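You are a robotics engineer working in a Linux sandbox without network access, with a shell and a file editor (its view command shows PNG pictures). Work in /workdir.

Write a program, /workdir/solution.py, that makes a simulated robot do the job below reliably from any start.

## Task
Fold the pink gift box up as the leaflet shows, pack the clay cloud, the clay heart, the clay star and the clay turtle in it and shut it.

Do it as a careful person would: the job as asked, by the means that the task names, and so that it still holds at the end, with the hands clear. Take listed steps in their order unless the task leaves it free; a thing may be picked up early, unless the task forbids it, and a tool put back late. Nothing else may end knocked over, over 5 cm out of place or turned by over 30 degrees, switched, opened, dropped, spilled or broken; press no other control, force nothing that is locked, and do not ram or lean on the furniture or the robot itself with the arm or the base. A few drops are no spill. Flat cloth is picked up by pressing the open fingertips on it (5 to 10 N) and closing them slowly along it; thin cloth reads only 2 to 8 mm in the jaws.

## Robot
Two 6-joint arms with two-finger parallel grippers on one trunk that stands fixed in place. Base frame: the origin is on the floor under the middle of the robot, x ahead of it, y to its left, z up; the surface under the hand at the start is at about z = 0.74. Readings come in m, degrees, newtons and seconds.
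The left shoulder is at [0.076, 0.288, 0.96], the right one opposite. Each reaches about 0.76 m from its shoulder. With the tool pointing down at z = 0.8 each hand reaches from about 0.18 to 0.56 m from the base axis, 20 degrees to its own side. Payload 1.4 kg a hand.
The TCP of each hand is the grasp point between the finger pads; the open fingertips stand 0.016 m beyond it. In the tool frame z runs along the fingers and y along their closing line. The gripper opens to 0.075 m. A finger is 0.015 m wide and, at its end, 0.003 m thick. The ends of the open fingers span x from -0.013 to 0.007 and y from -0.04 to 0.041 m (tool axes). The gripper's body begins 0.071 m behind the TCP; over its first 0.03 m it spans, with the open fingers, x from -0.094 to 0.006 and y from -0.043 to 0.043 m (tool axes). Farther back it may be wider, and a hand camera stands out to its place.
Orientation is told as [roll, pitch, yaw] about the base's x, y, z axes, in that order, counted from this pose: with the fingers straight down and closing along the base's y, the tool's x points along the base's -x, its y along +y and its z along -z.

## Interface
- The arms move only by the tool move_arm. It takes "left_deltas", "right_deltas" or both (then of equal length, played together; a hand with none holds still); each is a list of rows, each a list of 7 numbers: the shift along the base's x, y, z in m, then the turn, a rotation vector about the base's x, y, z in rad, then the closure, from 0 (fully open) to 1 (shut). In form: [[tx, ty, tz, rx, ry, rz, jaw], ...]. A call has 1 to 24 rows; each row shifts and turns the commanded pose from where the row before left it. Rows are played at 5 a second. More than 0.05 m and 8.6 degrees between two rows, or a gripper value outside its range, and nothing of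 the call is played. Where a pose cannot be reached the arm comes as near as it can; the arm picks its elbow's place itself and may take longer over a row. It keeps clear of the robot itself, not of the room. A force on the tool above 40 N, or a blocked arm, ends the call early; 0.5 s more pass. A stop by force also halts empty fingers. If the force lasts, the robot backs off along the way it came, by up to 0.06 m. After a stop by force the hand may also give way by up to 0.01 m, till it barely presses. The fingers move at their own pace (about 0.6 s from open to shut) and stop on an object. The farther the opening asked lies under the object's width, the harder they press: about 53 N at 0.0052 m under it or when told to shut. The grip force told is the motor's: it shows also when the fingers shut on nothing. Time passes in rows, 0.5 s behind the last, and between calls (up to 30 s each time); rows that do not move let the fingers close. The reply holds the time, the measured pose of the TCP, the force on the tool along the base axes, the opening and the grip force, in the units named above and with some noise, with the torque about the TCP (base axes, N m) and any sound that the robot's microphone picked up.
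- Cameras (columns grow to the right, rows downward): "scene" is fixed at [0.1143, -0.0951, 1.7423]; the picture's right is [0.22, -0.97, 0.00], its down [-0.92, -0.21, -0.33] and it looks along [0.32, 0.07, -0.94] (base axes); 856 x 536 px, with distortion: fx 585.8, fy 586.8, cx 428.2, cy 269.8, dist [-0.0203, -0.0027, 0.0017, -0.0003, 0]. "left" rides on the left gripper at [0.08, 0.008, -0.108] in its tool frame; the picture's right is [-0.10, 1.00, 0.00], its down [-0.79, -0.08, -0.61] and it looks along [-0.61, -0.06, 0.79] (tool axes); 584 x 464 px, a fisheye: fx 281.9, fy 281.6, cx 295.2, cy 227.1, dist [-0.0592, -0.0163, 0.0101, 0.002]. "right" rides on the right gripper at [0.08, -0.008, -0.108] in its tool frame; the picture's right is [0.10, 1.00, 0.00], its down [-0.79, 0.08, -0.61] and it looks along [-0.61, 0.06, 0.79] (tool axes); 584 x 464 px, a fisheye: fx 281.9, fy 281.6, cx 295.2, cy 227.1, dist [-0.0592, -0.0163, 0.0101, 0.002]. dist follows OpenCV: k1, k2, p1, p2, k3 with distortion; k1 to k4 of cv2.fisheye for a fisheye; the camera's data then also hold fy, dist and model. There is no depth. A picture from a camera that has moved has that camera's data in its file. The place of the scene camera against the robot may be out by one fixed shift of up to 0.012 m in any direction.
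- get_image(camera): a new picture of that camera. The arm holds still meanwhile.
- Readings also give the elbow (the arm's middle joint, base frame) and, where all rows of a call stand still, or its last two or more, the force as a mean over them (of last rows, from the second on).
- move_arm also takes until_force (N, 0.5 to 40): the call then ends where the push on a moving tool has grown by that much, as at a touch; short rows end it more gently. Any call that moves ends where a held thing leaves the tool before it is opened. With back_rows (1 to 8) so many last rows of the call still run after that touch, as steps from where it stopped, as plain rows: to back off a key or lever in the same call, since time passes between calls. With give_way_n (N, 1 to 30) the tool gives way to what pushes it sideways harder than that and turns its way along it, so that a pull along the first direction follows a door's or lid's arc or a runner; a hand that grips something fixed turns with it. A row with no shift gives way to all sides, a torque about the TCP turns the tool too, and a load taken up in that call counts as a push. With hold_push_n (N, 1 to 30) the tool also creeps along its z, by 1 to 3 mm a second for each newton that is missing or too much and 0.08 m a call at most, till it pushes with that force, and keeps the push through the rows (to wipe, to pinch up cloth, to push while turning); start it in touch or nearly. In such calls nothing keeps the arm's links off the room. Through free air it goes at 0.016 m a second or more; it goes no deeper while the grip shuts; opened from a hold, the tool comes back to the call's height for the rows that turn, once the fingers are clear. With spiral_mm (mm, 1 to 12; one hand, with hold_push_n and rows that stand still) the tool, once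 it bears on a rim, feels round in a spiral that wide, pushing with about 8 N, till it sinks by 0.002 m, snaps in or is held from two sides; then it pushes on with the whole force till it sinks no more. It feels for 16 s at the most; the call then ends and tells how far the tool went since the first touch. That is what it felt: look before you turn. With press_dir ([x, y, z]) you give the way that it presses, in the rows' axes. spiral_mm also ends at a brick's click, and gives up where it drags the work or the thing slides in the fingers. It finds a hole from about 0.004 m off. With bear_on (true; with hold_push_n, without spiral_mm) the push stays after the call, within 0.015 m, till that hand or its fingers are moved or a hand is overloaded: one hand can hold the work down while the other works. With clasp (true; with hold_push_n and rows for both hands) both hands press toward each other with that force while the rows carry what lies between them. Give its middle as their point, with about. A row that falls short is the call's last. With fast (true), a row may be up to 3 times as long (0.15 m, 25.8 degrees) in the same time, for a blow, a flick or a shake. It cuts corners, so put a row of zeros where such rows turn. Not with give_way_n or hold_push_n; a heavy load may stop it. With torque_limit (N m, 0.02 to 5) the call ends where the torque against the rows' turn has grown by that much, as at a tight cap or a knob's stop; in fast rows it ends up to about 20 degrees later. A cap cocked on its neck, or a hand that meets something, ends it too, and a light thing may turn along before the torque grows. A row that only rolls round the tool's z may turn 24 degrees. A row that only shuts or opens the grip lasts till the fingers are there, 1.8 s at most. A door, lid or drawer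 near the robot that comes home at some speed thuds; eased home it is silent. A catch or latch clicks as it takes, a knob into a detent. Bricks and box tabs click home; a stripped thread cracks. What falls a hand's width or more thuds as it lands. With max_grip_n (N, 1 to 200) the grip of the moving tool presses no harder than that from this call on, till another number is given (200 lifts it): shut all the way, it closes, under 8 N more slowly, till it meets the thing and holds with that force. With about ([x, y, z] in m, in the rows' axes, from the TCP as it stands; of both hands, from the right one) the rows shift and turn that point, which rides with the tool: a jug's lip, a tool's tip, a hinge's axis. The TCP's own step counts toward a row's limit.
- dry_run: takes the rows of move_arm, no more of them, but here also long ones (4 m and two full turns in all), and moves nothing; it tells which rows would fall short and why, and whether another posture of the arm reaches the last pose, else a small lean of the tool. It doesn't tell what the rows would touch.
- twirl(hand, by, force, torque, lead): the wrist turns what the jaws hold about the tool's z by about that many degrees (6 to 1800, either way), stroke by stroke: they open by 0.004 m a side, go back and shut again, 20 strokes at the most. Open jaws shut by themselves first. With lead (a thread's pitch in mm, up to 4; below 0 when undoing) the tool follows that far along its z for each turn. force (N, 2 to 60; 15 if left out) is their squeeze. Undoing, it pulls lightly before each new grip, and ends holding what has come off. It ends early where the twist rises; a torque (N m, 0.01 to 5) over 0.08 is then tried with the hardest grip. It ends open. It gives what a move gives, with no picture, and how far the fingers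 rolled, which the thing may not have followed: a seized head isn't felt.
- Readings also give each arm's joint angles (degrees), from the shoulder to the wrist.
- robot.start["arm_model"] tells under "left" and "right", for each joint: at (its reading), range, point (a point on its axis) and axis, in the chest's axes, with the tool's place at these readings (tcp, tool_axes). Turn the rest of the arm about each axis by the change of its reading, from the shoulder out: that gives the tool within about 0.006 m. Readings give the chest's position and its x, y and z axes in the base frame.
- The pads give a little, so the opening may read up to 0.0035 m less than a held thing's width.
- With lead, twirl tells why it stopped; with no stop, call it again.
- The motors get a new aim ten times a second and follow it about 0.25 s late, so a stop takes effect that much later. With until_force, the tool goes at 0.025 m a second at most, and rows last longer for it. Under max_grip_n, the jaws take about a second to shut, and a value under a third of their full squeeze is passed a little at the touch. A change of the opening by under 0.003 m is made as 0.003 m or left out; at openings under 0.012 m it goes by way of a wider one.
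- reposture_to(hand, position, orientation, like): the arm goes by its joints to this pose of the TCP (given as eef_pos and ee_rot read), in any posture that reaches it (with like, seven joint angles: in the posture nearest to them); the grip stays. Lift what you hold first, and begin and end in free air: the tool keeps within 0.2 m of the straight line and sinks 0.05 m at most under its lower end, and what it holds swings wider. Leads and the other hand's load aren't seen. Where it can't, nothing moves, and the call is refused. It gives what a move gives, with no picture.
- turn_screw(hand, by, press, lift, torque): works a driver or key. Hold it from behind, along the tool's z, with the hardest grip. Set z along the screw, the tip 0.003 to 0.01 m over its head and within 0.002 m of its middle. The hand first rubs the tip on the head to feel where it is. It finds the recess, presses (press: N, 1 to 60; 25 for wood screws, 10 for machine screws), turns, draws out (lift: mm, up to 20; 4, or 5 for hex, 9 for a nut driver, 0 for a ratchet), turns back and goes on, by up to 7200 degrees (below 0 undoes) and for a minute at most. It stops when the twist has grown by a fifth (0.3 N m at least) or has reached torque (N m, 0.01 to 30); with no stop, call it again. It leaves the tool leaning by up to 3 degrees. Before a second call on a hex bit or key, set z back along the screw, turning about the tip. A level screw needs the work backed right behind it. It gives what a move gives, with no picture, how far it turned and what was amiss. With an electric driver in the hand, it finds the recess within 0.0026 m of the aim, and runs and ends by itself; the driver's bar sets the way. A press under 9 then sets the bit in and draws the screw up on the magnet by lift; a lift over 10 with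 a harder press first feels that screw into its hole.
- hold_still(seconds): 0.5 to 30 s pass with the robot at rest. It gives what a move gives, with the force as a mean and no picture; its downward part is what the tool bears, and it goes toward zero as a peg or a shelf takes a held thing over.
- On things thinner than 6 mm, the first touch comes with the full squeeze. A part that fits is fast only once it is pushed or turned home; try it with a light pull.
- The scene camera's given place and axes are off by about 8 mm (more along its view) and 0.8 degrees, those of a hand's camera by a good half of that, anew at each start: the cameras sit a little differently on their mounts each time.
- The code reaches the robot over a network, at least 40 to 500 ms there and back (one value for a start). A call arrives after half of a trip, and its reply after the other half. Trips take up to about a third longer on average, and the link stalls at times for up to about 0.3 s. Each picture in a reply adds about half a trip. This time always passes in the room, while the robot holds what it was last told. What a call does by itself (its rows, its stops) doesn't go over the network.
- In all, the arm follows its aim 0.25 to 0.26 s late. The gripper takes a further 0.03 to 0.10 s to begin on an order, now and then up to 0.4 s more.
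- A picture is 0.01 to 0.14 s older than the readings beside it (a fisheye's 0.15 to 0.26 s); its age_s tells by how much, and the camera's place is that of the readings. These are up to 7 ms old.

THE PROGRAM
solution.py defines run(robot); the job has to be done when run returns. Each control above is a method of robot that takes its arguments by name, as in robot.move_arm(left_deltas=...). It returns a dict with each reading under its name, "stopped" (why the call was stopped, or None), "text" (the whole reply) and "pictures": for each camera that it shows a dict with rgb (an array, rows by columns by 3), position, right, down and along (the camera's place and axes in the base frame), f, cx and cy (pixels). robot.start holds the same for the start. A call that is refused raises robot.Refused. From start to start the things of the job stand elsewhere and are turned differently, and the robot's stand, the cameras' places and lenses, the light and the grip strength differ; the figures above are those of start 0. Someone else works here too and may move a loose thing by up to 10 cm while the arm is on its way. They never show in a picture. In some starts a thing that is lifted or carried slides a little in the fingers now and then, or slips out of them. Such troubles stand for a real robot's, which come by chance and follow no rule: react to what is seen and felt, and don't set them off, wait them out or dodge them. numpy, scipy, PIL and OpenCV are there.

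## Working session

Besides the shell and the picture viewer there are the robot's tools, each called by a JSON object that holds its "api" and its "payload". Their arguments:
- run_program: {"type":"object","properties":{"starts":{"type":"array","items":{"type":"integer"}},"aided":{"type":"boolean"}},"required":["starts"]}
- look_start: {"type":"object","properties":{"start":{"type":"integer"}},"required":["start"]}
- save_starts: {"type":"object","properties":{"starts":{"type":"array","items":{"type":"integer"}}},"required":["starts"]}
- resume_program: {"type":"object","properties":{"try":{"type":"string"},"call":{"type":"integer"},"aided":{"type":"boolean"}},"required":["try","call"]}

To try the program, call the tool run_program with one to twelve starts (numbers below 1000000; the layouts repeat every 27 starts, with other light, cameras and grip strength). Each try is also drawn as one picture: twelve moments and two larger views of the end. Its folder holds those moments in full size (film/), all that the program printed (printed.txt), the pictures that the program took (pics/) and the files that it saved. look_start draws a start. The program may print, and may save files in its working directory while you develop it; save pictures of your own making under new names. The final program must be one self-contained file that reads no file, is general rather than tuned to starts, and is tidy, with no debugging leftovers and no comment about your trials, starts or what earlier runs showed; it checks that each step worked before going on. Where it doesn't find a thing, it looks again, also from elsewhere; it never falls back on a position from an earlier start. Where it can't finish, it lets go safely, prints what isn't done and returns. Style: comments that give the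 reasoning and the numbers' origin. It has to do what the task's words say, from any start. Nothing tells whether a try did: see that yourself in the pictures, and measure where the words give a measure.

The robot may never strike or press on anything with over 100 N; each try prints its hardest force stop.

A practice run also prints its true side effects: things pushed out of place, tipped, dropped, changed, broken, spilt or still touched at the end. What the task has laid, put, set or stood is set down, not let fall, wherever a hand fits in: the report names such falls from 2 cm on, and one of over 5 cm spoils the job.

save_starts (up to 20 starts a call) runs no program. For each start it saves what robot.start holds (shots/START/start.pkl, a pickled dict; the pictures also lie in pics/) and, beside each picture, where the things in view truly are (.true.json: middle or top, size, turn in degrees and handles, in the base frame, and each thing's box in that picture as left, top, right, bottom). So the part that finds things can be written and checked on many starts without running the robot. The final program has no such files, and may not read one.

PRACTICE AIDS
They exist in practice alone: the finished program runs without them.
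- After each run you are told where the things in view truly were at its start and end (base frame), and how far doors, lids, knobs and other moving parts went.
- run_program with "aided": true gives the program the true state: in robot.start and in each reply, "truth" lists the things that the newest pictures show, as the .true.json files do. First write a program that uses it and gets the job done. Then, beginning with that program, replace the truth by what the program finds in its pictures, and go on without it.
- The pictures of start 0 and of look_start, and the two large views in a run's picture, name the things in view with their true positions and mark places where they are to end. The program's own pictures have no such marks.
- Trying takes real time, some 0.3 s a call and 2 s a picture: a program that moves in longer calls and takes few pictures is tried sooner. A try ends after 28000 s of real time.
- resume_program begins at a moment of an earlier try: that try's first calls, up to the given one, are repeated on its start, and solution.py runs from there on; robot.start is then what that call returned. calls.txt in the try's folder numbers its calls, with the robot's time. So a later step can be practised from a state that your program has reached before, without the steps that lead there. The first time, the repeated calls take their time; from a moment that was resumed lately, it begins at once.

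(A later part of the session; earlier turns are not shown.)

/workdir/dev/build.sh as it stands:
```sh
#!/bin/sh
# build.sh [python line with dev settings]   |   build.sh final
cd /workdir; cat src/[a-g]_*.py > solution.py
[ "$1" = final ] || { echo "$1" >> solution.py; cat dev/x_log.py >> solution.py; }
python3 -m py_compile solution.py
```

```bash
cd /workdir; cat src/c_arm.py; cat src/b_card.py
```

```text
# ---------------------------------------------------------------------------
# The arms
# ---------------------------------------------------------------------------
OPEN = 0.075
TIP = np.array([0.0, 0.0, 0.016])  # between the fingers' ends, in tool axes
GAINS = np.array([80, 80, 80, 10, 10, 10.0])  # N m per rad by which a joint yields
LAG = np.radians([0.3, 0.55, 0.55, 0.4, 0.42, 0.38])  # how far friction keeps a joint behind
STAND = (0.18, 0.93)  # the plate that the arms stand on ends at this x and lies under this z
# The parts of a hand that stick out most, as balls: camera, the body's corners, motor, wrist, fingertips.
BULK = np.array([(0.085, 0, -0.112, 0.022), *[(x, y, -0.086, 0.016) for x in (-0.08, -0.008) for y in (-0.028, 0.028)],
                 (-0.044, 0, -0.14, 0.034), (-0.044, 0, -0.185, 0.042), (0, 0, -0.02, 0.01)])


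def hand_balls(opening, tool=np.eye(4)):
    """The gripper as balls (x, y, z, radius)."""
    balls = []
    for depth in (0.001, 0.012, 0.026, 0.042, 0.06, 0.076):
        # A finger is a pyramid: its back slants by 45 degrees, its outer face by 16.
        radius = 0.0015 + 0.145 * depth
        for x in np.linspace(0.006 - radius, radius - 0.009 - depth, 2 + int(depth / 0.018)):
            balls += [(x, s * (opening / 2 + radius), TIP[2] - depth, radius) for s in (1, -1)]
    balls += [(x, y, -0.086, 0.016) for x in (-0.08, -0.056, -0.032, -0.008) for y in (-0.028, 0, 0.028)]
    balls += [(-0.044, 0, z, 0.034) for z in (-0.115, -0.14, -0.166)]  # the motor
    balls += [(x, 0, -0.115, 0.01) for x in (0, 0.02, 0.04, 0.06)] + [BULK[0]]  # the camera on its stalk
    return moved(np.array(balls), tool)


def moved(balls, frame):
    return np.column_stack([apply(frame, balls[:, :3]), balls[:, 3]])


def apart(balls, others):
    return (cdist(balls[:, :3], others[:, :3]) - balls[:, 3:] - others[:, 3]).min(initial=1)


def from_stand(points):
    return np.maximum(points[..., 0] - STAND[0], points[..., 2] - STAND[1])


def backed(tool, distance):
    return tool @ shift([0, 0, -distance])


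class Aim:
    """A pose of the tool, the force that a point of it is to put on the world there, and the jaws' opening."""

    def __init__(self, tool, force=(0, 0, 0), point=TIP, opening=None):
        self.tool, self.force, self.point = tool, np.array(force, float), np.array(point, float)
        self.opening = opening

    def toward(self, other, share):
        opening = None if other.opening is None else self.opening + share * (other.opening - self.opening)
        return Aim(between(self.tool, other.tool, share), self.force + share * (other.force - self.force),
                   other.point, opening)

    def within(self, frame):
        """This aim, which was given in the axes of a frame."""
        return Aim(frame @ self.tool, frame[:3, :3] @ self.force, self.point, self.opening)

    def pushing(self, force):
        return Aim(self.tool, force, self.point, self.opening)


class Arm:
    def __init__(self, name, start):
        self.name = name
        self.side = 1 if name == "left" else -1
        self.chain = Chain(start["arm_model"][name], np.array(start["chest position"]))
        self.offsets = np.zeros(6)  # true joints minus read joints
        self.trim = np.zeros(6)  # what the command needs besides, as learnt from the readings
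        self.note(start)
        self.mount = inverse(self.reading) @ View(start["pictures"][name]).frame
        self.wanted_opening = OPEN
        self.restart(self.reading)
        self.doubts = []

    def note(self, reply):
        angles = Rotation.from_euler("xyz", reply[self.name + "_ee_rot"], degrees=True)
        self.reading = pose(angles.as_matrix() @ TOOL_DOWN, reply[self.name + "_eef_pos"])
        self.joints = self.chain.solve(self.reading)[0]
        self.opening, self.grip = reply[self.name + "_opening"], reply[self.name + "_gripper_force"]

    def restart(self, command):
        """After a stop, the next rows count from about this pose."""
        self.command = command
        self.goal = self.loaded = self.joints
        self.way = np.zeros(6)
        self.force, self.point = np.zeros(3), TIP
        self.doubts = [1, 1, 1 / 2, 1 / 3]

    def rebase(self):
        """In free air the tool is where it was sent. That shows it if the robot has cut rows short unnoticed."""
        miss = gap(self.chain.forward(self.goal)[0], self.reading)
        if norm(miss * [1, 1, 1, 0.2, 0.2, 0.2]) > 0.011:
            self.doubts = [1, 1 / 2, 1 / 3]
        if self.doubts:
            miss *= self.doubts.pop(0)
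            self.command = pose(turn(miss[3:]) @ self.command[:3, :3], self.command[:3, 3] + miss[:3])

    @property
    def tool(self):
        return self.chain.forward(self.joints + self.offsets)[0]

    @property
    def aim(self):
        return Aim(self.chain.forward(self.goal + self.offsets)[0], self.force, self.point, self.wanted_opening)

    def solve(self, tool):
        """True joints for a pose, and the degrees to spare; the robot limits the joints as it reads them."""
        joints, spare = self.chain.solve(tool)
        read = joints - self.offsets
        room = np.minimum(np.minimum(joints, read) - self.chain.low, self.chain.high - np.maximum(joints, read))
        return joints, np.minimum(spare, np.degrees(room.min(-1)))

    def spare(self, tool):
        return self.solve(tool)[1]

    def bearing(self, aim):
        """The joints to ask for: beyond the aim by what they yield under its force."""
        joints = self.chain.solve(aim.tool)[0]
        return joints - self.offsets + self.chain.jacobian(joints, apply(aim.tool, aim.point)) @ aim.force / GAINS

    def command_for(self, aim):
        """The pose to ask for next. It is ahead by what the joints' friction takes."""
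        self.goal, self.force, self.point = self.chain.solve(aim.tool)[0] - self.offsets, aim.force, aim.point
        if aim.opening is not None:
            self.wanted_opening = aim.opening
        loaded = self.bearing(aim)
        self.way = np.clip(self.way + (loaded - self.loaded) / np.radians(0.25), -1, 1)
        self.loaded = loaded
        return self.chain.forward(np.clip(loaded + self.trim + LAG * self.way, self.chain.low, self.chain.high))[0]

    def balls(self, joints=None, hand=None):
        """The whole arm as balls, at these true joints or where it was sent."""
        tool, (shoulder, elbow, wrist, centre), axes = self.chain.forward(
            self.goal + self.offsets if joints is None else joints)
        links = np.vstack([np.linspace(shoulder, elbow, 5)[2:], np.linspace(elbow, wrist, 6)[1:],
                           (wrist + centre) / 2])
        # The motor of the fifth joint sticks out along its axis, to 0.1 m from the wrist's centre.
        motor = np.array([[0, 0.048], [0, 0.071], [0.25, 0.071]]) @ [wrist - centre, -axes[4]] + centre
        return np.vstack([moved(hand_balls(self.wanted_opening) if hand is None else hand, tool),
                          np.column_stack([links, np.full(len(links), 0.042)]), np.column_stack([motor, [0.034] * 3])])


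def route(arm, end, clearance, margin=0.02):
    """Joint waypoints to the end; near its ends a route may be as tight as they are."""
    chain, start = arm.chain, arm.goal + arm.offsets
    ends = [(joints, clearance(joints)) for joints in (start, end)]
    levers = np.array([0.45, 0.45, 0.4, 0.25, 0.2, 0.12])  # m of the hand's way for each rad

    def length(*path):
        return norm(np.diff(path, axis=0) * levers).sum()

    def free(a, b):
        count = int(length(a, b) / 0.012) + 1
        for share in sorted(np.arange(1, count + 1) / count, key=lambda share: abs(share - 0.5)):
            joints = a + share * (b - a)
            if clearance(joints) < min(margin, *(tight - 0.002 + 0.15 * length(joints, q) for q, tight in ends)):
                return False
        return True

    def exits(joints):
        """The pose itself, and places straight back from it or above it that can be had freely."""
        tool = chain.forward(joints)[0]
        found = [[joints]]
        for way in (UP, -tool[:3, 2]):
            path = [joints]
            for distance in (0.02, 0.05, 0.09, 0.14):
                farther, spare = arm.solve(shift(way * distance) @ tool)
                if spare < 3 or not free(path[-1], farther):
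                    break
                path = path + [farther]
                found.append(path)
        return found

    outs, ins = exits(start), [path[::-1] for path in exits(end)]
    for out, back in sorted(itertools.product(outs, ins), key=lambda pair: length(*pair[0], *pair[1])):
        if free(out[-1], back[0]):
            return out + back
    # Else trees grow from both ends till they meet.
    chance = np.random.default_rng(0)
    for attempt in range(500):
        out, back = outs[chance.integers(len(outs))], ins[chance.integers(len(ins))]
        via = out[-1] + chance.random() * (back[0] - out[-1]) + chance.normal(size=6) * (0.03 + attempt / 6000) / levers
        if (via < chain.low).any() or (via > chain.high).any() or arm.spare(chain.forward(via)[0]) < 5 \
                or clearance(via) < margin:
            continue
        out, back = min(outs, key=lambda path: length(path[-1], via)), min(ins, key=lambda path: length(via, path[0]))
        there, onward = free(out[-1], via), free(via, back[0])
        outs += [out + [via]] * there
        ins += [[via] + back] * onward
        if there and onward:
            path, shorter = out + [via] + back, [start]
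            while len(path) > 1:
                path = path[next((n for n in range(len(path) - 1, 1, -1) if free(path[0], path[n])), 1):]
                shorter.append(path[0])
            return shorter
    if margin > 0.006:
        return route(arm, end, clearance, margin / 2)
    raise Trouble(f"no free way for the {arm.name} arm")


class Rig:
    """Both arms, moved by aims in the true base frame."""

    def __init__(self, robot):
        self.robot = robot
        self.left, self.right = self.arms = Arm("left", robot.start), Arm("right", robot.start)
        self.heard = ""

    def other(self, arm):
        return self.right if arm is self.left else self.left

    def move(self, paths, step=0.012, rest=0, **options):
        """Takes each arm through its aims, in step with the other; step is the way per row in m."""
        paths = {arm: aims if isinstance(aims, list) else [aims] for arm, aims in paths.items()}
        for arm, aims in paths.items():
            if arm.spare(np.array([aim.tool for aim in aims])).min() < -3:
                raise Trouble(f"the {arm.name} hand cannot reach that far")
        rows = {arm: [] for arm in paths}
        for number in range(max(map(len, paths.values()))):
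            legs = {arm: (arm.aim, aims[min(number, len(aims) - 1)]) for arm, aims in paths.items()}
            count = 1 + int(max(max(norm(gap(a.tool, b.tool) * [1, 1, 1, 0.15, 0.15, 0.15]) / step,
                                    norm(b.force - a.force) / 8) for a, b in legs.values()))
            for share in np.arange(1, count + 1) / count:
                self.add_rows(rows, {arm: arm.command_for(a.toward(b, share)) for arm, (a, b) in legs.items()})
        for _ in range(rest):
            self.add_rows(rows, {arm: arm.command for arm in paths})
        self.play(rows, options)

    @staticmethod
    def add_rows(rows, commands):
        """Rows are kept as pairs of the pose that they start from and their seven numbers."""
        deltas = {arm: gap(arm.command, command) for arm, command in commands.items()}
        # A row may be 0.05 m and 0.15 rad long.
        count = 1 + int(max(max(norm(d[:3]) / 0.049, norm(d[3:]) / 0.148) for d in deltas.values()))
        for arm, delta in deltas.items():
            row = [*map(float, delta / count), float(np.clip(1 - arm.wanted_opening / OPEN, 0, 1))]
            rows[arm] += [(between(arm.command, commands[arm], n / count), row) for n in range(count)]
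            arm.command = commands[arm]

    def play(self, rows, options):
        total = len(next(iter(rows.values())))
        size = -(-total // -(-total // 24))
        for first in range(0, total, size):
            try:
                reply = self.robot.move_arm(
                    **{arm.name + "_deltas": [row for _, row in rows[arm][first:first + size]] for arm in rows}, **options)
                why, played = reply["stopped"] or next((key for key in reply if "out of reach" in key), None), first + size
            except self.robot.Refused as refusal:
                reply, why, played = self.robot.hold_still(seconds=0.5), str(refusal), first
            self.note(reply)
            if why:
                for arm in self.arms if reply["stopped"] else rows:
                    arm.restart(arm.reading if reply["stopped"] else rows[arm][played][0] if played < total else arm.command)
                raise Trouble(why)

    def note(self, reply):
        self.heard += reply.get("heard") or ""
        for arm in self.arms:
            arm.note(reply)

    def wait(self, seconds):
        self.note(self.robot.hold_still(seconds=seconds))

    def settle(self, arm, within=0.0015):
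        """In free air: brings the fingertips nearer to their aim than friction left them."""
        for _ in range(3):
            if norm(apply(arm.tool, TIP) - apply(arm.aim.tool, TIP)) < within:
                return
            miss = np.clip(arm.goal - arm.joints, -0.02, 0.02)
            way = np.where(np.abs(miss) > np.radians(0.15), np.sign(miss), arm.way)
            # A joint that turns back gets only part of what friction may take, so that it does not overshoot.
            arm.way, arm.trim = way, np.clip(arm.trim + miss - 0.5 * LAG * (way - arm.way), -0.03, 0.03)
            self.move({arm: arm.aim}, rest=1)

    def jaws(self, arm, opening, **options):
        arm.wanted_opening = opening
        self.move({arm: arm.aim}, rest=3, **options)

    def loosely(self, arm, aims, **options):
        """A move in which card slides between the fingers. The robot stops at that as at a lost load; then go on."""
        other = self.other(arm)
        paths, hold = {arm: aims}, other.aim
        for left in (2, 1, 0):
            try:
                return self.move(paths, **options)
            except Trouble as trouble:
                if "left the tool" not in str(trouble) or not left:
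                    raise
                paths = {arm: aims[-1] if isinstance(aims, list) else aims, other: hold}

    def steer(self, arm, aim, force, most=15.0):
        """Takes a fingertip to its aim against a load, by pushing harder while it lags; gives the force it took."""
        for _ in range(3):
            self.loosely(arm, aim.pushing(force), step=0.008)
            place = apply(aim.tool, aim.point)
            miss = place - apply(arm.tool, aim.point)
            if norm(miss) < 0.002:
                break
            levers = arm.chain.jacobian(arm.joints + arm.offsets, place)
            force = force + 0.7 * np.linalg.solve(levers.T / GAINS @ levers, miss)
            force *= min(1, most / norm(force))
        return force


# ---------------------------------------------------------------------------
# The card. Its own axes: origin on the table under the middle of the box's
# floor, x toward the lid, y to the left, z up. The cut is given in mm, as
# measured on rectified pictures of the flat blank.
# ---------------------------------------------------------------------------
TABLE = 0.74
CARD = 0.0028  # thickness


def mirrored(half):
    return half + [(x, -y) for x, y in half[::-1]]


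def cut():
    """Each panel: parent, the middle of its crease, the way it lies from there, outline."""
    panels = {
        "floor": (None, (0, 0), (1, 0), mirrored([(81.5, 76.5), (-81.5, 76.5)])),
        "front": ("floor", (-81.5, 0), (-1, 0), mirrored([(-81.5, 77.7), (-132.5, 77.7)])),
        "rim": ("front", (-132.5, 0), (-1, 0), mirrored([(-132.5, 73.5), (-139.5, 73.5)])),
        "inner": ("rim", (-139.5, 0), (-1, 0), mirrored(
            [(-139.5, 73.5), (-187.8, 70.5), (-187.8, 59), (-190.6, 57.5), (-190.6, 25.5), (-187.8, 24)])),
        "back": ("floor", (81.5, 0), (1, 0), mirrored([(132.5, 77.7), (81.5, 77.7)])),
        "lid": ("back", (132.5, 0), (1, 0), mirrored([(286, 73), (132.5, 73)])),
        "flap": ("lid", (286, 0), (1, 0), mirrored([(329.5, 56), (286, 67)])),
    }
    for name, s in (("left", 1), ("right", -1)):
        def side(outline):
            return [(x, s * y) for x, y in outline][::s]
        panels[name + " side"] = ("floor", (0, s * 76.5), (0, s), side(
            [(79, 76.5), (79, 127.8), (-79, 127.8), (-79, 76.5)]))
        panels[name + " front ear"] = (name + " side", (-78, s * 102.5), (-1, 0), side(
            [(-79, 79), (-79, 126), (-118, 126), (-137.5, 116), (-137.5, 79)]))
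        panels[name + " back ear"] = (name + " side", (78, s * 102.5), (1, 0), side(
            [(136.5, 80), (136.5, 116), (117, 126), (79, 126), (79, 80)]))
        panels[name + " wing"] = ("lid", (209, s * 71.8), (0, s), side(
            [(278.8, 73), (263.7, 115.2), (187, 115), (172, 109), (158, 100), (145, 88), (139, 73)]))
    return panels


class Panel:
    def __init__(self, parent, crease, outward, outline):
        self.parent = parent
        self.crease = np.array([crease[0] / 1000, crease[1] / 1000, CARD / 2])
        self.outward = np.array([*outward, 0.0])
        self.axis = np.cross(self.outward, UP)  # a positive angle folds the panel up
        # Crease axes: x outward, y along the crease, z to the box's inside.
        self.axes = pose(np.column_stack([self.outward, -self.axis, UP]), self.crease)
        self.outline = np.array(outline) / 1000  # anticlockwise
        # The convex hull as eight half planes (normal, offset); some come twice.
        hull = cv2.convexHull(self.outline.astype("float32"))[:, 0].astype(float)
        normals = unit((np.roll(hull, -1, 0) - hull)[:, ::-1] * [1, -1])
        self.bounds = np.resize(np.column_stack([normals, dot(normals, hull)]), (8, 3))
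        rim = np.vstack([np.linspace(a, b, 1 + int(norm(b - a) / 0.03), endpoint=False)
                         for a, b in zip(hull, np.roll(hull, -1, 0))])
        self.rim = np.column_stack([rim, np.zeros(len(rim))])

    def holds(self, points):
        """Which of these points of the flat blank lie on this panel."""
        x, y = points[..., 0, None], points[..., 1, None]
        (ax, ay), (bx, by) = self.outline.T, np.roll(self.outline, -1, 0).T
        crossed = ((ay > y) != (by > y)) & (x < ax + (y - ay) * (bx - ax) / (by - ay + 1e-12))
        return crossed.sum(-1) % 2 == 1


PANELS = {name: Panel(*data) for name, data in cut().items()}
NAMES = list(PANELS)
FOLDS = NAMES[1:]
BOUNDS = np.array([panel.bounds.T for panel in PANELS.values()])


def outlines():
    """Points along the cut edges and creases: panel number, place, outward normal, and whether it is a cut edge."""
    found = []
    for number, panel in enumerate(PANELS.values()):
        for a, b in zip(panel.outline, np.roll(panel.outline, -1, 0)):
            count, normal = round(norm(b - a) / 0.007), unit([b[1] - a[1], a[0] - b[0]])
            for point in np.linspace(a, b, 2 * count + 1)[1::2]:
                is_cut = not any(other.holds(point + 0.0008 * normal) for other in PANELS.values())
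                if is_cut or panel.parent and PANELS[panel.parent].holds(point + 0.0008 * normal):
                    found.append((number, [*point, 0], [*normal, 0], is_cut))
    return map(np.array, zip(*found))


EDGE_PANEL, EDGE_POINT, EDGE_NORMAL, EDGE_CUT = outlines()


def place_at(x, y, heading):
    return pose(about(UP, heading), np.stack(np.broadcast_arrays(x, y, TABLE), -1))


def flat_place(frame):
    return np.array([*frame[:2, 3], np.degrees(np.arctan2(frame[1, 0], frame[0, 0]))])


def kept(deepest):
    """The angle at which a crease rests after it was held for some seconds at this angle.

    Measured: it is elastic for 13 degrees, and springs back by half a degree more for each degree it keeps.
    """
    return max(0.0, (deepest - 13) / 1.52)


class Card:
    """The floor's pose and every crease's angle in degrees."""

    def __init__(self, frame, angles=None):
        self.frame = frame
        self.angles = dict.fromkeys(FOLDS, 0.0) | (angles or {})
        self.frames = {"floor": frame}  # for each panel, from the flat blank to where it now is
        for name in FOLDS:
            panel = PANELS[name]
            self.frames[name] = self.frames[panel.parent] @ hinge(panel.crease, panel.axis, self.angles[name])
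        self.onto = np.array(list(self.frames.values()))
        self.into = inverse(self.onto)

    def bent(self, angles):
        return Card(self.frame, self.angles | angles)

    def at(self, frame):
        return Card(frame, self.angles)

    def toward(self, other, share):
        return Card(between(self.frame, other.frame, share),
                    {name: angle + share * (other.angles[name] - angle) for name, angle in self.angles.items()})

    def axes(self, name):
        """The crease axes of a panel as they have turned with it."""
        return self.frames[name] @ PANELS[name].axes

    def rims(self):
        return np.vstack([apply(self.frames[name], panel.rim) for name, panel in PANELS.items()])

    def clearance(self, balls, ignore=()):
        """How far these balls (x, y, z, radius) are from the card."""
        heeded = [name not in ignore for name in NAMES]
        local = apply(self.into[heeded], balls[:, :3])
        beside = (local[..., :2] @ BOUNDS[heeded, :2] - BOUNDS[heeded, 2:]).max(-1, initial=0)
        over = np.maximum(np.abs(local[..., 2] - CARD / 2) - CARD / 2, 0)
        return (np.hypot(beside, over) - balls[:, 3]).min(initial=1)

    def ranges(self, eye, points):
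        """For the rays from the eye to these points: at what share of the way they first meet the card."""
        start, ends = apply(self.into, eye)[:, None], apply(self.into, points)
        shares = (CARD / 2 - start[..., 2]) / (ends[..., 2] - start[..., 2] + 1e-12)
        met = start[..., :2] + shares[..., None] * (ends - start)[..., :2]
        inside = (met @ BOUNDS[:, :2] - BOUNDS[:, 2:]).max(-1) < 0.001
        return np.where(inside & (shares > 0), shares, np.inf).min(0)
```

```bash
cd /workdir; cat src/d_sight.py; cat /tmp/kin_all.txt
```

```text
# ---------------------------------------------------------------------------
# Seeing. One Kalman filter holds the card's place and creases together with
# the errors of the arms' readings and of the cameras' places. It is fed with
# the edges of the pink card, which each picture is searched for near where
# the filter expects them.
# ---------------------------------------------------------------------------
PLACE, CREASES = slice(0, 3), slice(3, 17)
TILT = slice(59, 62)  # a hand that holds the light card may lift and tip it a little
# For each hand: lasting errors of the joints, errors of this posture only, and the camera's mount.
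ERRORS = {"left": slice(17, 35), "right": slice(35, 53), "scene": slice(53, 59)}
POSTURE = np.radians([0.12, 0.15, 0.15, 0.35, 0.35, 0.35])
HAND_SPREAD = [*np.radians([1.8, 1.2, 1.2, 3.3, 3, 3]), *POSTURE, *[0.0013] * 3, *[0.006] * 3]
SPREAD = np.array([0.015, 0.015, 0.07, *[0.004] * 14, *HAND_SPREAD * 2, *[0.008] * 3, *[0.014] * 3, *[1e-4] * 3])
FIGURE_HEIGHT = 0.018


def lineage(name):
    return [name] + lineage(PANELS[name].parent) if name else []


CARRIED_BY = np.array([[fold in lineage(name) for fold in FOLDS] for name in NAMES])


def sample(image, pixels, outside):
    return cv2.remap(image.astype("float32"), pixels.astype("float32"), None, cv2.INTER_LINEAR, borderValue=outside)


def twists(axes, pivots):
    """For turns about these axes: the turn, and the speed of the point at the origin."""
    return np.hstack([axes, np.cross(pivots, axes)])


class Picture(View):
    """A picture sorted into pink, unknown (the robot is in the way) and the rest."""

    def __init__(self, picture, arm, blockers):
        super().__init__(picture)
        self.arm, self.joints = arm, arm and arm.joints
        self.errors = ERRORS[arm.name if arm else "scene"]
        rgb = cv2.GaussianBlur(self.rgb.astype("float32"), (0, 0), 0.8)
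        self.magenta = rgb @ np.float32([1, -2, 1])
        red, green, blue = np.moveaxis(np.log(rgb + 4), -1, 0)
        # A colour cast trades red for blue, so their sum tells the card (0.39) from the table (0) in any light.
        vivid = np.ptp(rgb, axis=-1) > 14
        self.colours = {"heart": vivid & (red - green > 0.95), "star": vivid & (green - blue > 0.65) & (red > green),
                        "turtle": vivid & (green - red > 0.2) & (green - blue > 0.2),
                        "cloud": vivid & (blue - red > 0.1) & (green - blue < 0.1)}
        self.pink = vivid & (red + blue - 2 * green > 0.22) & (red - green > 0.18) & ~self.colours["heart"]
        bright = rgb.max(-1)
        coloured = self.pink | np.any(list(self.colours.values()), 0)
        self.dark = (bright < 0.36 * np.percentile(bright, 88)) & ~coloured
        arms = np.zeros(bright.shape, "uint8")
        for *place, radius in moved(blockers, inverse(self.frame)):
            if place[2] > 0.03:
                size = (radius + 0.012) * self.focal[0] / (norm(place) if self.fisheye else place[2])
                cv2.circle(arms, tuple(map(int, self.project(np.array(place)))), int(size), 1, -1)
        self.unknown = self.dark | (arms > 0) & ~coloured

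    def fingertips(self, expected):
        """The pixels of the two open fingertips: the top of the black that rises from below."""
        found = []
        for centre in expected:
            steps = np.arange(-30, 30, 0.25)
            patch = sample(self.rgb[..., 0], centre + np.stack(np.meshgrid(steps, steps), -1), 0)
            parts = ndimage.label(patch < np.percentile(patch, [2, 70]).mean())[0]
            rows, columns = np.nonzero(parts == np.bincount(parts[-1], parts[-1] > 0).argmax())
            found.append(centre + [steps[columns[rows < rows.min() + 8]].mean(), steps[rows.min()]])
        return np.array(found)


class Edges:
    """Where a picture should show pink card end: against the room, or at a cut edge, which shows grey."""

    def __init__(self, card, camera, picture):
        eye, frames = camera[:3, 3], card.onto[EDGE_PANEL]
        face = CARD * (apply(card.into, eye)[EDGE_PANEL, 2] > CARD / 2)
        local = EDGE_POINT + np.where(EDGE_CUT, face, CARD / 2)[:, None] * UP
        points = np.einsum("nij,nj->ni", frames[:, :3, :3], local) + frames[:, :3, 3]
        normals = np.einsum("nij,nj->ni", frames[:, :3, :3], EDGE_NORMAL)
        rays, far = unit(points - eye), norm(points - eye)
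        tangents = np.cross(frames[:, :3, 2], normals)
        across = unit(np.cross(tangents, rays))
        across *= np.sign(dot(across, normals))[:, None]
        points = points + across * (CARD / 2 * ~EDGE_CUT)[:, None]  # a crease is round

        def pixels(points):
            return picture.project(apply(inverse(camera), points))

        centres = pixels(points)
        outward = unit(pixels(points + 1e-4 * tangents) - centres + 1e-9)[:, ::-1] * [1, -1]
        scale = dot(pixels(points + 1e-4 * across) - centres, outward) / 1e-4  # pixels for each m
        outward, scale = outward * np.sign(scale)[:, None], np.abs(scale) + 1e-6
        aside = across * (0.003 + 2.5 / scale.clip(100))[:, None]
        inside, outside = card.ranges(eye, points - aside), card.ranges(eye, points + aside)
        grey = CARD * np.maximum(0, -dot(normals, rays)) * EDGE_CUT * scale
        shown = ((card.ranges(eye, points) > 1 - 0.004 / far) & (inside < np.inf) & ((outside == np.inf) | (grey > 1.6))
                 & ((points - eye) @ camera[:3, 2] > 0.25 * far)
                 & (centres > 2).all(1) & (centres < np.array(picture.pink.shape[::-1]) - 3).all(1))
        self.picture, self.panels, self.free = picture, EDGE_PANEL[shown], outside[shown] == np.inf
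        self.centres, self.outward, self.scale, self.grey = centres[shown], outward[shown], scale[shown], grey[shown]
        self.edgeways = np.abs(dot(frames[:, :3, 2], rays))[shown] < 0.2  # such a face is too thin to show its colour
        self.levers = np.hstack([np.cross(points, across), across])[shown] * self.scale[:, None]

    def along(self, image, steps, outside=0):
        return sample(image, self.centres[:, None] + steps[..., None] * self.outward[:, None], outside)

    def find(self, widths):
        """For each point, how many pixels farther out the likeliest end of pink lies; nan if there is none."""
        picture, most = self.picture, int(2.5 * widths.max()) + 2
        steps = np.arange(-most, most + 1.0)
        drop = self.along(picture.magenta, steps - 1) - self.along(picture.magenta, steps + 1)
        share = drop / np.maximum(self.along(picture.magenta, steps - 2.5), 15)
        beyond = steps + self.grey[:, None] + 4
        fits = ((drop >= np.maximum(np.roll(drop, 1, 1), np.roll(drop, -1, 1))) & (share > 0.2)
                & (self.along(picture.pink, steps - 2.5) > 0.6) & (self.along(picture.unknown, beyond, 1) < 0.4)
                & ((self.along(picture.pink, beyond) < 0.4) | ~self.free[:, None]))
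        scores = fits * np.minimum(share, 0.45) * np.exp(-0.5 * (steps / widths[:, None]) ** 2)
        rows, best = np.arange(len(scores)), scores[:, 1:-1].argmax(1) + 1
        before, peak, after = (drop[rows, best + k] for k in (-1, 0, 1))
        fine = np.clip(0.5 * (before - after) / (before - 2 * peak + after - 1e-6), -0.5, 0.5)
        return np.where(scores[rows, best] > 0.01, steps[best] + fine, np.nan)

    def verdict(self):
        """How many points the picture bears out, and how many it belies."""
        slack = 2.5 + 0.0015 * self.scale
        steps = np.column_stack([-slack, slack + self.grey + 1])
        pink = self.along(self.picture.pink, steps) > 0.5
        known = self.along(self.picture.unknown, steps, 1) < 0.5
        met = np.abs(self.find(np.full(len(slack), 2.5))) < slack
        wrong = known[:, 0] & ~pink[:, 0] & ~self.edgeways | self.free & pink[:, 1]
        lineless = ~self.free & pink.all(1) & (self.grey > 2.5)
        return met.sum(), (wrong & ~met).sum() + 0.5 * (lineless & ~met).sum()


class Figure:
    """A clay figure as seen: its middle, the ground that it covers around that, and how unsure its place is."""
    radius = 0.024

    def __init__(self, place, ground, spread):
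        self.place, self.ground, self.spread = place, ground, spread

    def awkwardness(self, yaw):
        """For jaws that close across this yaw: it is best to take it where it is narrow and its flanks are parallel."""
        along, across = (self.ground @ about(UP, yaw))[:, :2].T
        widths = [np.ptp(across[np.abs(along - middle) < 0.004]) if (np.abs(along - middle) < 0.004).any() else 0
                  for middle in (-0.005, 0.005)]
        return (max(widths) + abs(widths[0] - widths[1])) / 0.1


Fit = collections.namedtuple("Fit", "score right wrong state covariance")


class Sight(Rig):
    def __init__(self, robot):
        super().__init__(robot)
        self.state, self.covariance = np.zeros(len(SPREAD)), np.diag(SPREAD ** 2)
        self.card = None
        self.figures = {}
        self.taken = set()  # names of the figures that are in a hand or packed, and not looked for
        self.leaflet = None
        self.wall = 0.45  # the table's left end may stand at a wall; the left arm's foot needs this much room
        self.holder = None  # how a hand holds the card by a wall, if one does

    @staticmethod
    def card_of(state, flat=False):
        height, *tilt = state[TILT] * (not flat)
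        frame = pose(turn([*tilt, 0]) @ about(UP, np.degrees(state[2])), [*state[:2], TABLE + height])
        return Card(frame, dict(zip(FOLDS, np.degrees(state[CREASES]))))

    def camera(self, picture, state=None):
        """The camera's true pose, and how it moves with each of its errors."""
        errors = (self.state if state is None else state)[picture.errors]
        if picture.arm:
            chain = picture.arm.chain
            tool, points, axes = chain.forward(picture.joints + errors[:6] + errors[6:12])
            moves = [twists(axes, np.array([chain.foot, *points, points[3]]))] * 2
            # The fingertips are seen, so the camera's mount can only be turned about them.
            pivot, mount = tool @ shift(TIP), shift(-TIP) @ picture.arm.mount
        else:
            pivot, mount, moves = picture.frame, np.eye(4), []
        axes = pivot[:3, :3].T
        moves += [np.hstack([0 * axes, axes]), twists(axes, pivot[:3, 3])]
        return pivot @ pose(turn(errors[-3:]), errors[-6:-3]) @ mount, np.vstack(moves)

    def fit(self, picture, mean, covariance):
        """Iterated Kalman update; the search for edges narrows from round to round."""
        state, prior = mean.copy(), np.linalg.inv(covariance)
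        for number in range(10):
            card, (camera, moves) = self.card_of(state), self.camera(picture, state)
            edges = Edges(card, camera, picture)
            if len(edges.panels) < 5:
                return Fit(0, 0, 0, mean, covariance)
            hinges = np.array([card.axes(name) for name in FOLDS])
            slopes = np.zeros((len(edges.panels), len(state)))
            shifts, turns = edges.levers[:, 3:], edges.levers @ twists(np.eye(3), card.frame[:3, 3]).T
            slopes[:, PLACE] = np.column_stack([shifts[:, :2], turns[:, 2]])
            slopes[:, TILT] = np.column_stack([shifts[:, 2], turns[:, :2]])
            slopes[:, CREASES] = edges.levers @ twists(-hinges[:, :3, 1], hinges[:, :3, 3]).T * CARRIED_BY[edges.panels]
            slopes[:, picture.errors] = -edges.levers @ moves.T
            widths = np.clip(np.sqrt(dot(slopes @ covariance, slopes)).clip(max=22) * 1.3 * 0.68 ** number, 1.6, None)
            misses = edges.find(widths)
            found, misses, step = np.isfinite(misses), np.nan_to_num(misses), 0 * state
            # Neighbouring points share their errors, so each counts as three times as unsure as it is.
            noise = 9 * (0.6 ** 2 + (0.0006 * edges.scale) ** 2) + widths ** 2
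            for _ in range(4):
                weights = found / noise / (1 + ((misses - slopes @ step) / widths) ** 2) ** 2
                information = prior + slopes.T * weights @ slopes
                step = np.linalg.solve(information, slopes.T @ (weights * misses) + prior @ (mean - state))
            state = state + step
        right, wrong = Edges(self.card_of(state), self.camera(picture, state)[0], picture).verdict()
        return Fit(right - 2 * wrong, right, wrong, state, np.linalg.inv(information))

    def reset(self, index, value, spread, state=None, covariance=None):
        """The filter's state with some of its parts known anew."""
        state = (self.state if state is None else state).copy()
        covariance = (self.covariance if covariance is None else covariance).copy()
        index = np.arange(len(state))[index]
        covariance[index], covariance[:, index] = 0, 0
        state[index], covariance[index, index] = value, np.square(spread)
        return state, covariance

    def seeds(self, pictures, around, far, turned):
        """The few places within this distance and turn that put most of the card on pink."""
        shape = Card(np.eye(4), self.card.angles if self.card else None)
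        points = np.vstack([apply(shape.frames[name], 0.8 * panel.rim[::2] + 0.2 * panel.rim.mean(0))
                            for name, panel in PANELS.items()])
        steps = np.linspace(-far, far, 25)
        places = around + np.array(list(itertools.product(steps, steps, np.arange(-turned, turned + 1, 6))))
        scores = np.zeros(len(places))
        for picture in pictures:
            worth = cv2.GaussianBlur(np.where(picture.pink, 1.0, -1.5 * ~picture.unknown), (0, 0), 4)
            frames = inverse(self.camera(picture)[0]) @ place_at(*places.T)
            for part in np.array_split(np.arange(len(places)), 1 + len(places) // 3000):
                scores[part] += sample(worth, picture.project(apply(frames[part], points)), 0).sum(1)
        found = []
        for _ in range(3):
            found.append(places[scores.argmax()])
            scores[norm((places - found[-1]) / [0.03, 0.03, 15]) < 1] = -np.inf
        return [place * [1, 1, np.pi / 180] for place in found]

    @staticmethod
    def good(fit):
        return fit.wrong <= 0.16 * fit.right + 2

    def study(self, picture, far=0.12, turned=30):
        """Fits the card to a picture; tells whether it is there as believed, or within this distance and turn."""
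        if picture.arm:
            self.state, self.covariance = self.reset(picture.errors.start + np.arange(6, 12), 0, POSTURE)
        self.state, self.covariance = self.reset(TILT, 0, [0.005, 0.05, 0.05] if self.holder else 1e-4)
        best = self.fit_creases(picture, self.state, self.covariance)
        if not self.good(best):
            fits = [self.fit_creases(picture, *self.reset(PLACE, seed, [0.012, 0.012, 0.07]))
                    for seed in self.seeds([picture], flat_place(self.card.frame), far, turned)]
            best = max([fit for fit in fits if fit.right > 45] + [best], key=lambda fit: fit.score)
        if self.good(best):
            self.state, self.covariance = best.state, best.covariance
            self.card = self.card_of(self.state, flat=True)
        for arm in self.arms:
            arm.offsets = self.state[ERRORS[arm.name]][:12].reshape(2, 6).sum(0)
        return self.good(best)

    def fit_creases(self, picture, *prior):
        """Like fit, but a crease that is all but unknown is tried at several angles."""
        best = self.fit(picture, *prior)
        for index in np.flatnonzero(np.diag(prior[1])[CREASES] > np.radians(20) ** 2) + CREASES.start:
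            fits = [self.fit(picture, *self.reset([index], angle, 0.2, *prior))
                    for angle in np.radians(np.arange(0, 101, 20))]
            scores = [fit.score for fit in fits]
            if np.ptp(scores) > 12 and max(scores) > best.score:
                best = fits[np.argmax(scores)]
                prior = self.reset([index], best.state[index], 0.15, *prior)
        return best

    def believe(self, card, spread=0.003, loose=(), doubt=7):
        """After a deed: the card should now be like this, give or take this far, and some degrees in changed creases."""
        self.state[PLACE] = flat_place(card.frame) * [1, 1, np.pi / 180]
        self.covariance[PLACE, PLACE] += np.diag([1, 1, 60]) * spread ** 2
        for index, name in enumerate(FOLDS, CREASES.start):
            if name in loose or abs(card.angles[name] - self.card.angles[name]) > 0.5:
                self.state, self.covariance = self.reset([index], np.radians(card.angles[name]), np.radians(doubt))
            elif card.angles[name] > 5:
                self.covariance[index, index] += np.radians(0.7) ** 2
        self.card = self.card_of(self.state, flat=True)

    def picture(self, arm, picture=None):
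        name = arm.name if arm else "scene"
        if picture is None:
            if arm:
                self.wait(0.5)  # a hand's picture is a quarter of a second old
            picture = self.robot.get_image(camera=name)["pictures"][name]
        return Picture(picture, arm, np.vstack([other.balls() for other in self.arms if other is not arm]))

    def look(self, arm, strict=True, **search):
        """Looks with a hand's camera, or with the scene's; gives the names of the figures seen."""
        picture = self.picture(arm)
        self.believe(self.card, 0.001)
        found, seen = self.study(picture, **search), self.spot_figures(picture)
        if strict and not found:
            raise Trouble("the card does not look as it should")
        return seen

    def mount_camera(self, arm, pictures):
        """Shifts the camera's mount till the open fingertips are where the pictures show them."""
        tips = TIP + np.array([[0.006, side * (arm.opening / 2 + 0.0025), 0] for side in (1, -1)])
        expected = pictures[0].project(apply(inverse(arm.mount), tips))
        pixels = np.median([picture.fingertips(expected) for picture in pictures], 0)
        rays = pictures[0].rays(pixels) @ arm.mount[:3, :3].T
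        across = np.eye(3) - rays[:, :, None] * rays[:, None]
        place = np.linalg.solve(across.sum(0), np.einsum("kij,kj->i", across, tips))
        if norm(place - arm.mount[:3, 3]) < 0.025:
            arm.mount = pose(arm.mount[:3, :3], place)

    def fit_all(self, pictures, state):
        """Learns anew from these pictures; gives their score, how many of them fit, and the filter's state."""
        covariance, fits = np.diag(SPREAD ** 2), []
        for picture in pictures:
            if picture.arm:
                state, covariance = self.reset(picture.errors.start + np.arange(6, 12), 0, POSTURE, state, covariance)
            fit = self.fit(picture, state, covariance)
            if self.good(fit):
                state, covariance = fit.state, fit.covariance
                fits.append(fit)
        return sum(fit.score for fit in fits), len(fits), state, covariance

    def find_blank(self, pictures):
        """Searches the table for the flat blank, and learns the arms' errors from its known cut."""
        outcomes, seeds = [], []
        for x, y, heading in self.seeds(pictures[:3], np.array([0.4, 0, 0]), 0.24, 177):
            # Turned end for end about a point 0.07 m toward the lid, the blank covers nearly the same ground.
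            seeds += [(x, y, heading), (x + 0.14 * np.cos(heading), y + 0.14 * np.sin(heading), heading + np.pi)]
        for seed in seeds:
            outcomes.append(self.fit_all(pictures, self.reset(PLACE, seed, 0, 0 * SPREAD)[0]))
            if outcomes[-1][1] == len(pictures):
                break
        score, count, state, covariance = max(outcomes, key=lambda outcome: outcome[0])
        if count < 0.7 * len(pictures) or score < 300:
            raise Trouble("the flat blank is not to be seen")
        state[2] = (state[2] + np.pi) % (2 * np.pi) - np.pi
        self.state, self.covariance, self.card = state, covariance, self.card_of(state)
        for arm in self.arms:
            arm.offsets = state[ERRORS[arm.name]][:6].copy()

    def spot_figures(self, picture):
        """Notes the figures that this picture shows better than they were known, or elsewhere; gives their names."""
        camera, seen = self.camera(picture)[0], []

        def on_table(pixels):
            rays = picture.rays(pixels) @ camera[:3, :3].T
            far = (TABLE + FIGURE_HEIGHT / 2 + 0.001 - camera[2, 3]) / np.minimum(rays[:, 2], -1e-3)
            return camera[:3, 3] + far[:, None] * rays, far, rays

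        for name, mask in picture.colours.items():
            parts = ndimage.label(ndimage.binary_closing(mask, iterations=2))[0]
            sizes = np.bincount(parts.ravel())
            for part in np.argsort(-sizes[1:])[:4] + 1 if name not in self.taken else ():
                blob = parts == part
                pixels = np.argwhere(blob)[:, ::-1]
                (place,), (far,), (ray,) = on_table([pixels.mean(0)])
                # From above a figure covers some 10 square cm, from the side 5.
                area = len(pixels) * (far / picture.focal[0]) ** 2
                if len(pixels) < 14 or not 2e-4 < area < 25e-4 or not (0.1 < place[0] < 0.9 and abs(place[1]) < 0.7):
                    continue
                ring = ndimage.binary_dilation(blob, iterations=4) & ~ndimage.binary_dilation(blob)
                hidden = picture.dark[ring].mean() > 0.08 or area < 4.5e-4 or blob[[0, -1]].any() or blob[:, [0, -1]].any()
                spread = 0.001 + 0.012 * far / ray[2] ** 2 + 0.012 * hidden
                known = self.figures.get(name)
                if not known or spread < 1.3 * known.spread or norm(place - known.place) > 2 * (spread + known.spread):
                    self.figures[name] = Figure(place, on_table(pixels)[0] - place, spread)
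                seen.append(name)
                break
        return seen

    def find_leaflet(self, pictures):
        """Triangulates its print, and gives those points. It stands like a tent, 0.4 m wide; it counts as a block."""
        sift, features, points = cv2.SIFT_create(contrastThreshold=0.02), [], [np.zeros((0, 3))]
        for picture in pictures:
            mask = ~ndimage.binary_dilation(ndimage.binary_opening(picture.unknown, iterations=3), iterations=5)
            spots, marks = sift.detectAndCompute(cv2.cvtColor(picture.rgb, cv2.COLOR_RGB2GRAY), mask.astype("uint8"))
            if len(spots) > 10:
                camera = self.camera(picture)[0]
                features.append((camera[:3, 3], picture.rays([spot.pt for spot in spots]) @ camera[:3, :3].T, marks))
        for (a, rays, marks), (b, others, more) in itertools.combinations(features, 2):
            # Only rays that lie in one plane with both cameras can meet.
            unlike = cdist(marks, more) + 1e4 * (np.abs(unit(np.cross(b - a, rays)) @ others.T) > 0.02)
            first, second = np.sort(unlike, 1)[:, :2].T
            matched = (first < 0.7 * second) & (first < 230)
            rays, others = rays[matched], others[unlike.argmin(1)[matched]]
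            normals = np.cross(rays, others)
            far = dot(np.cross(b - a, others), normals) / (dot(normals, normals) + 1e-12)
            points.append((a + far[:, None] * rays)[(far > 0.1) & (norm(normals) > 0.15)])
        points = np.vstack(points)
        points = points[((points > [0.36, -0.8, TABLE + 0.02]) & (points < [1.15, 0.8, TABLE + 0.3])).all(1)]
        chance, best = np.random.default_rng(0), np.zeros((0, 3))
        for _ in range(400 * (len(points) > 20)):
            a, b, c = points[chance.choice(len(points), 3, replace=False)]
            normal = unit(np.cross(b - a, c - a) + 1e-12)
            near = points[(np.abs((points - a) @ normal) < 0.012) & (norm(points - a) < 0.45)]
            if abs(normal[2]) < 0.6 and len(near) > len(best):
                best = near
        best = best[(cdist(best, best) < 0.05).sum(1) > 3]
        if len(best) < 20:
            return best[:0]
        normal = np.linalg.svd(best - best.mean(0), full_matrices=False)[2][2]
        normal *= -np.sign(normal[2])  # the board leans back
        axes = np.array([unit(normal[:2]), unit(normal[1::-1] * [-1, 1])])
        foot = (best.mean(0) @ normal - TABLE * normal[2]) / norm(normal[:2])
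        along = best[:, :2] @ axes[1]
        offsets = along - along[:, None]
        fitting = (offsets >= 0) & (offsets < 0.43)
        printed = fitting[fitting.sum(1).argmax()]
        low, high = along[printed].min(), along[printed].max()
        rim = max(0.015, 0.4 - (high - low))
        self.leaflet = axes, np.array([[foot - 0.005, low - rim], [foot + 0.17, high + rim]])
        return best[printed]

    def from_room(self, points):
        """How far these points are from the wall and from the leaflet, which is 0.29 m high."""
        if self.leaflet is None:
            beside = 0.52 - points[..., 0]  # till it is found, keep to the near half of the table
        else:
            axes, (low, high) = self.leaflet
            local = points[..., :2] @ axes.T
            beside = norm(np.maximum(np.maximum(low - local, local - high), 0))
        return np.minimum(np.maximum(beside, points[..., 2] - TABLE - 0.29), self.wall - points[..., 1])
```

```bash
cd /workdir; dev/build.sh "GUARD=True; PEEK=True; MOVEPEEK=['shut','lead']; STOP=lambda s,r,name: len(TROUBLES)>=3"
```

```text
(no output)
```

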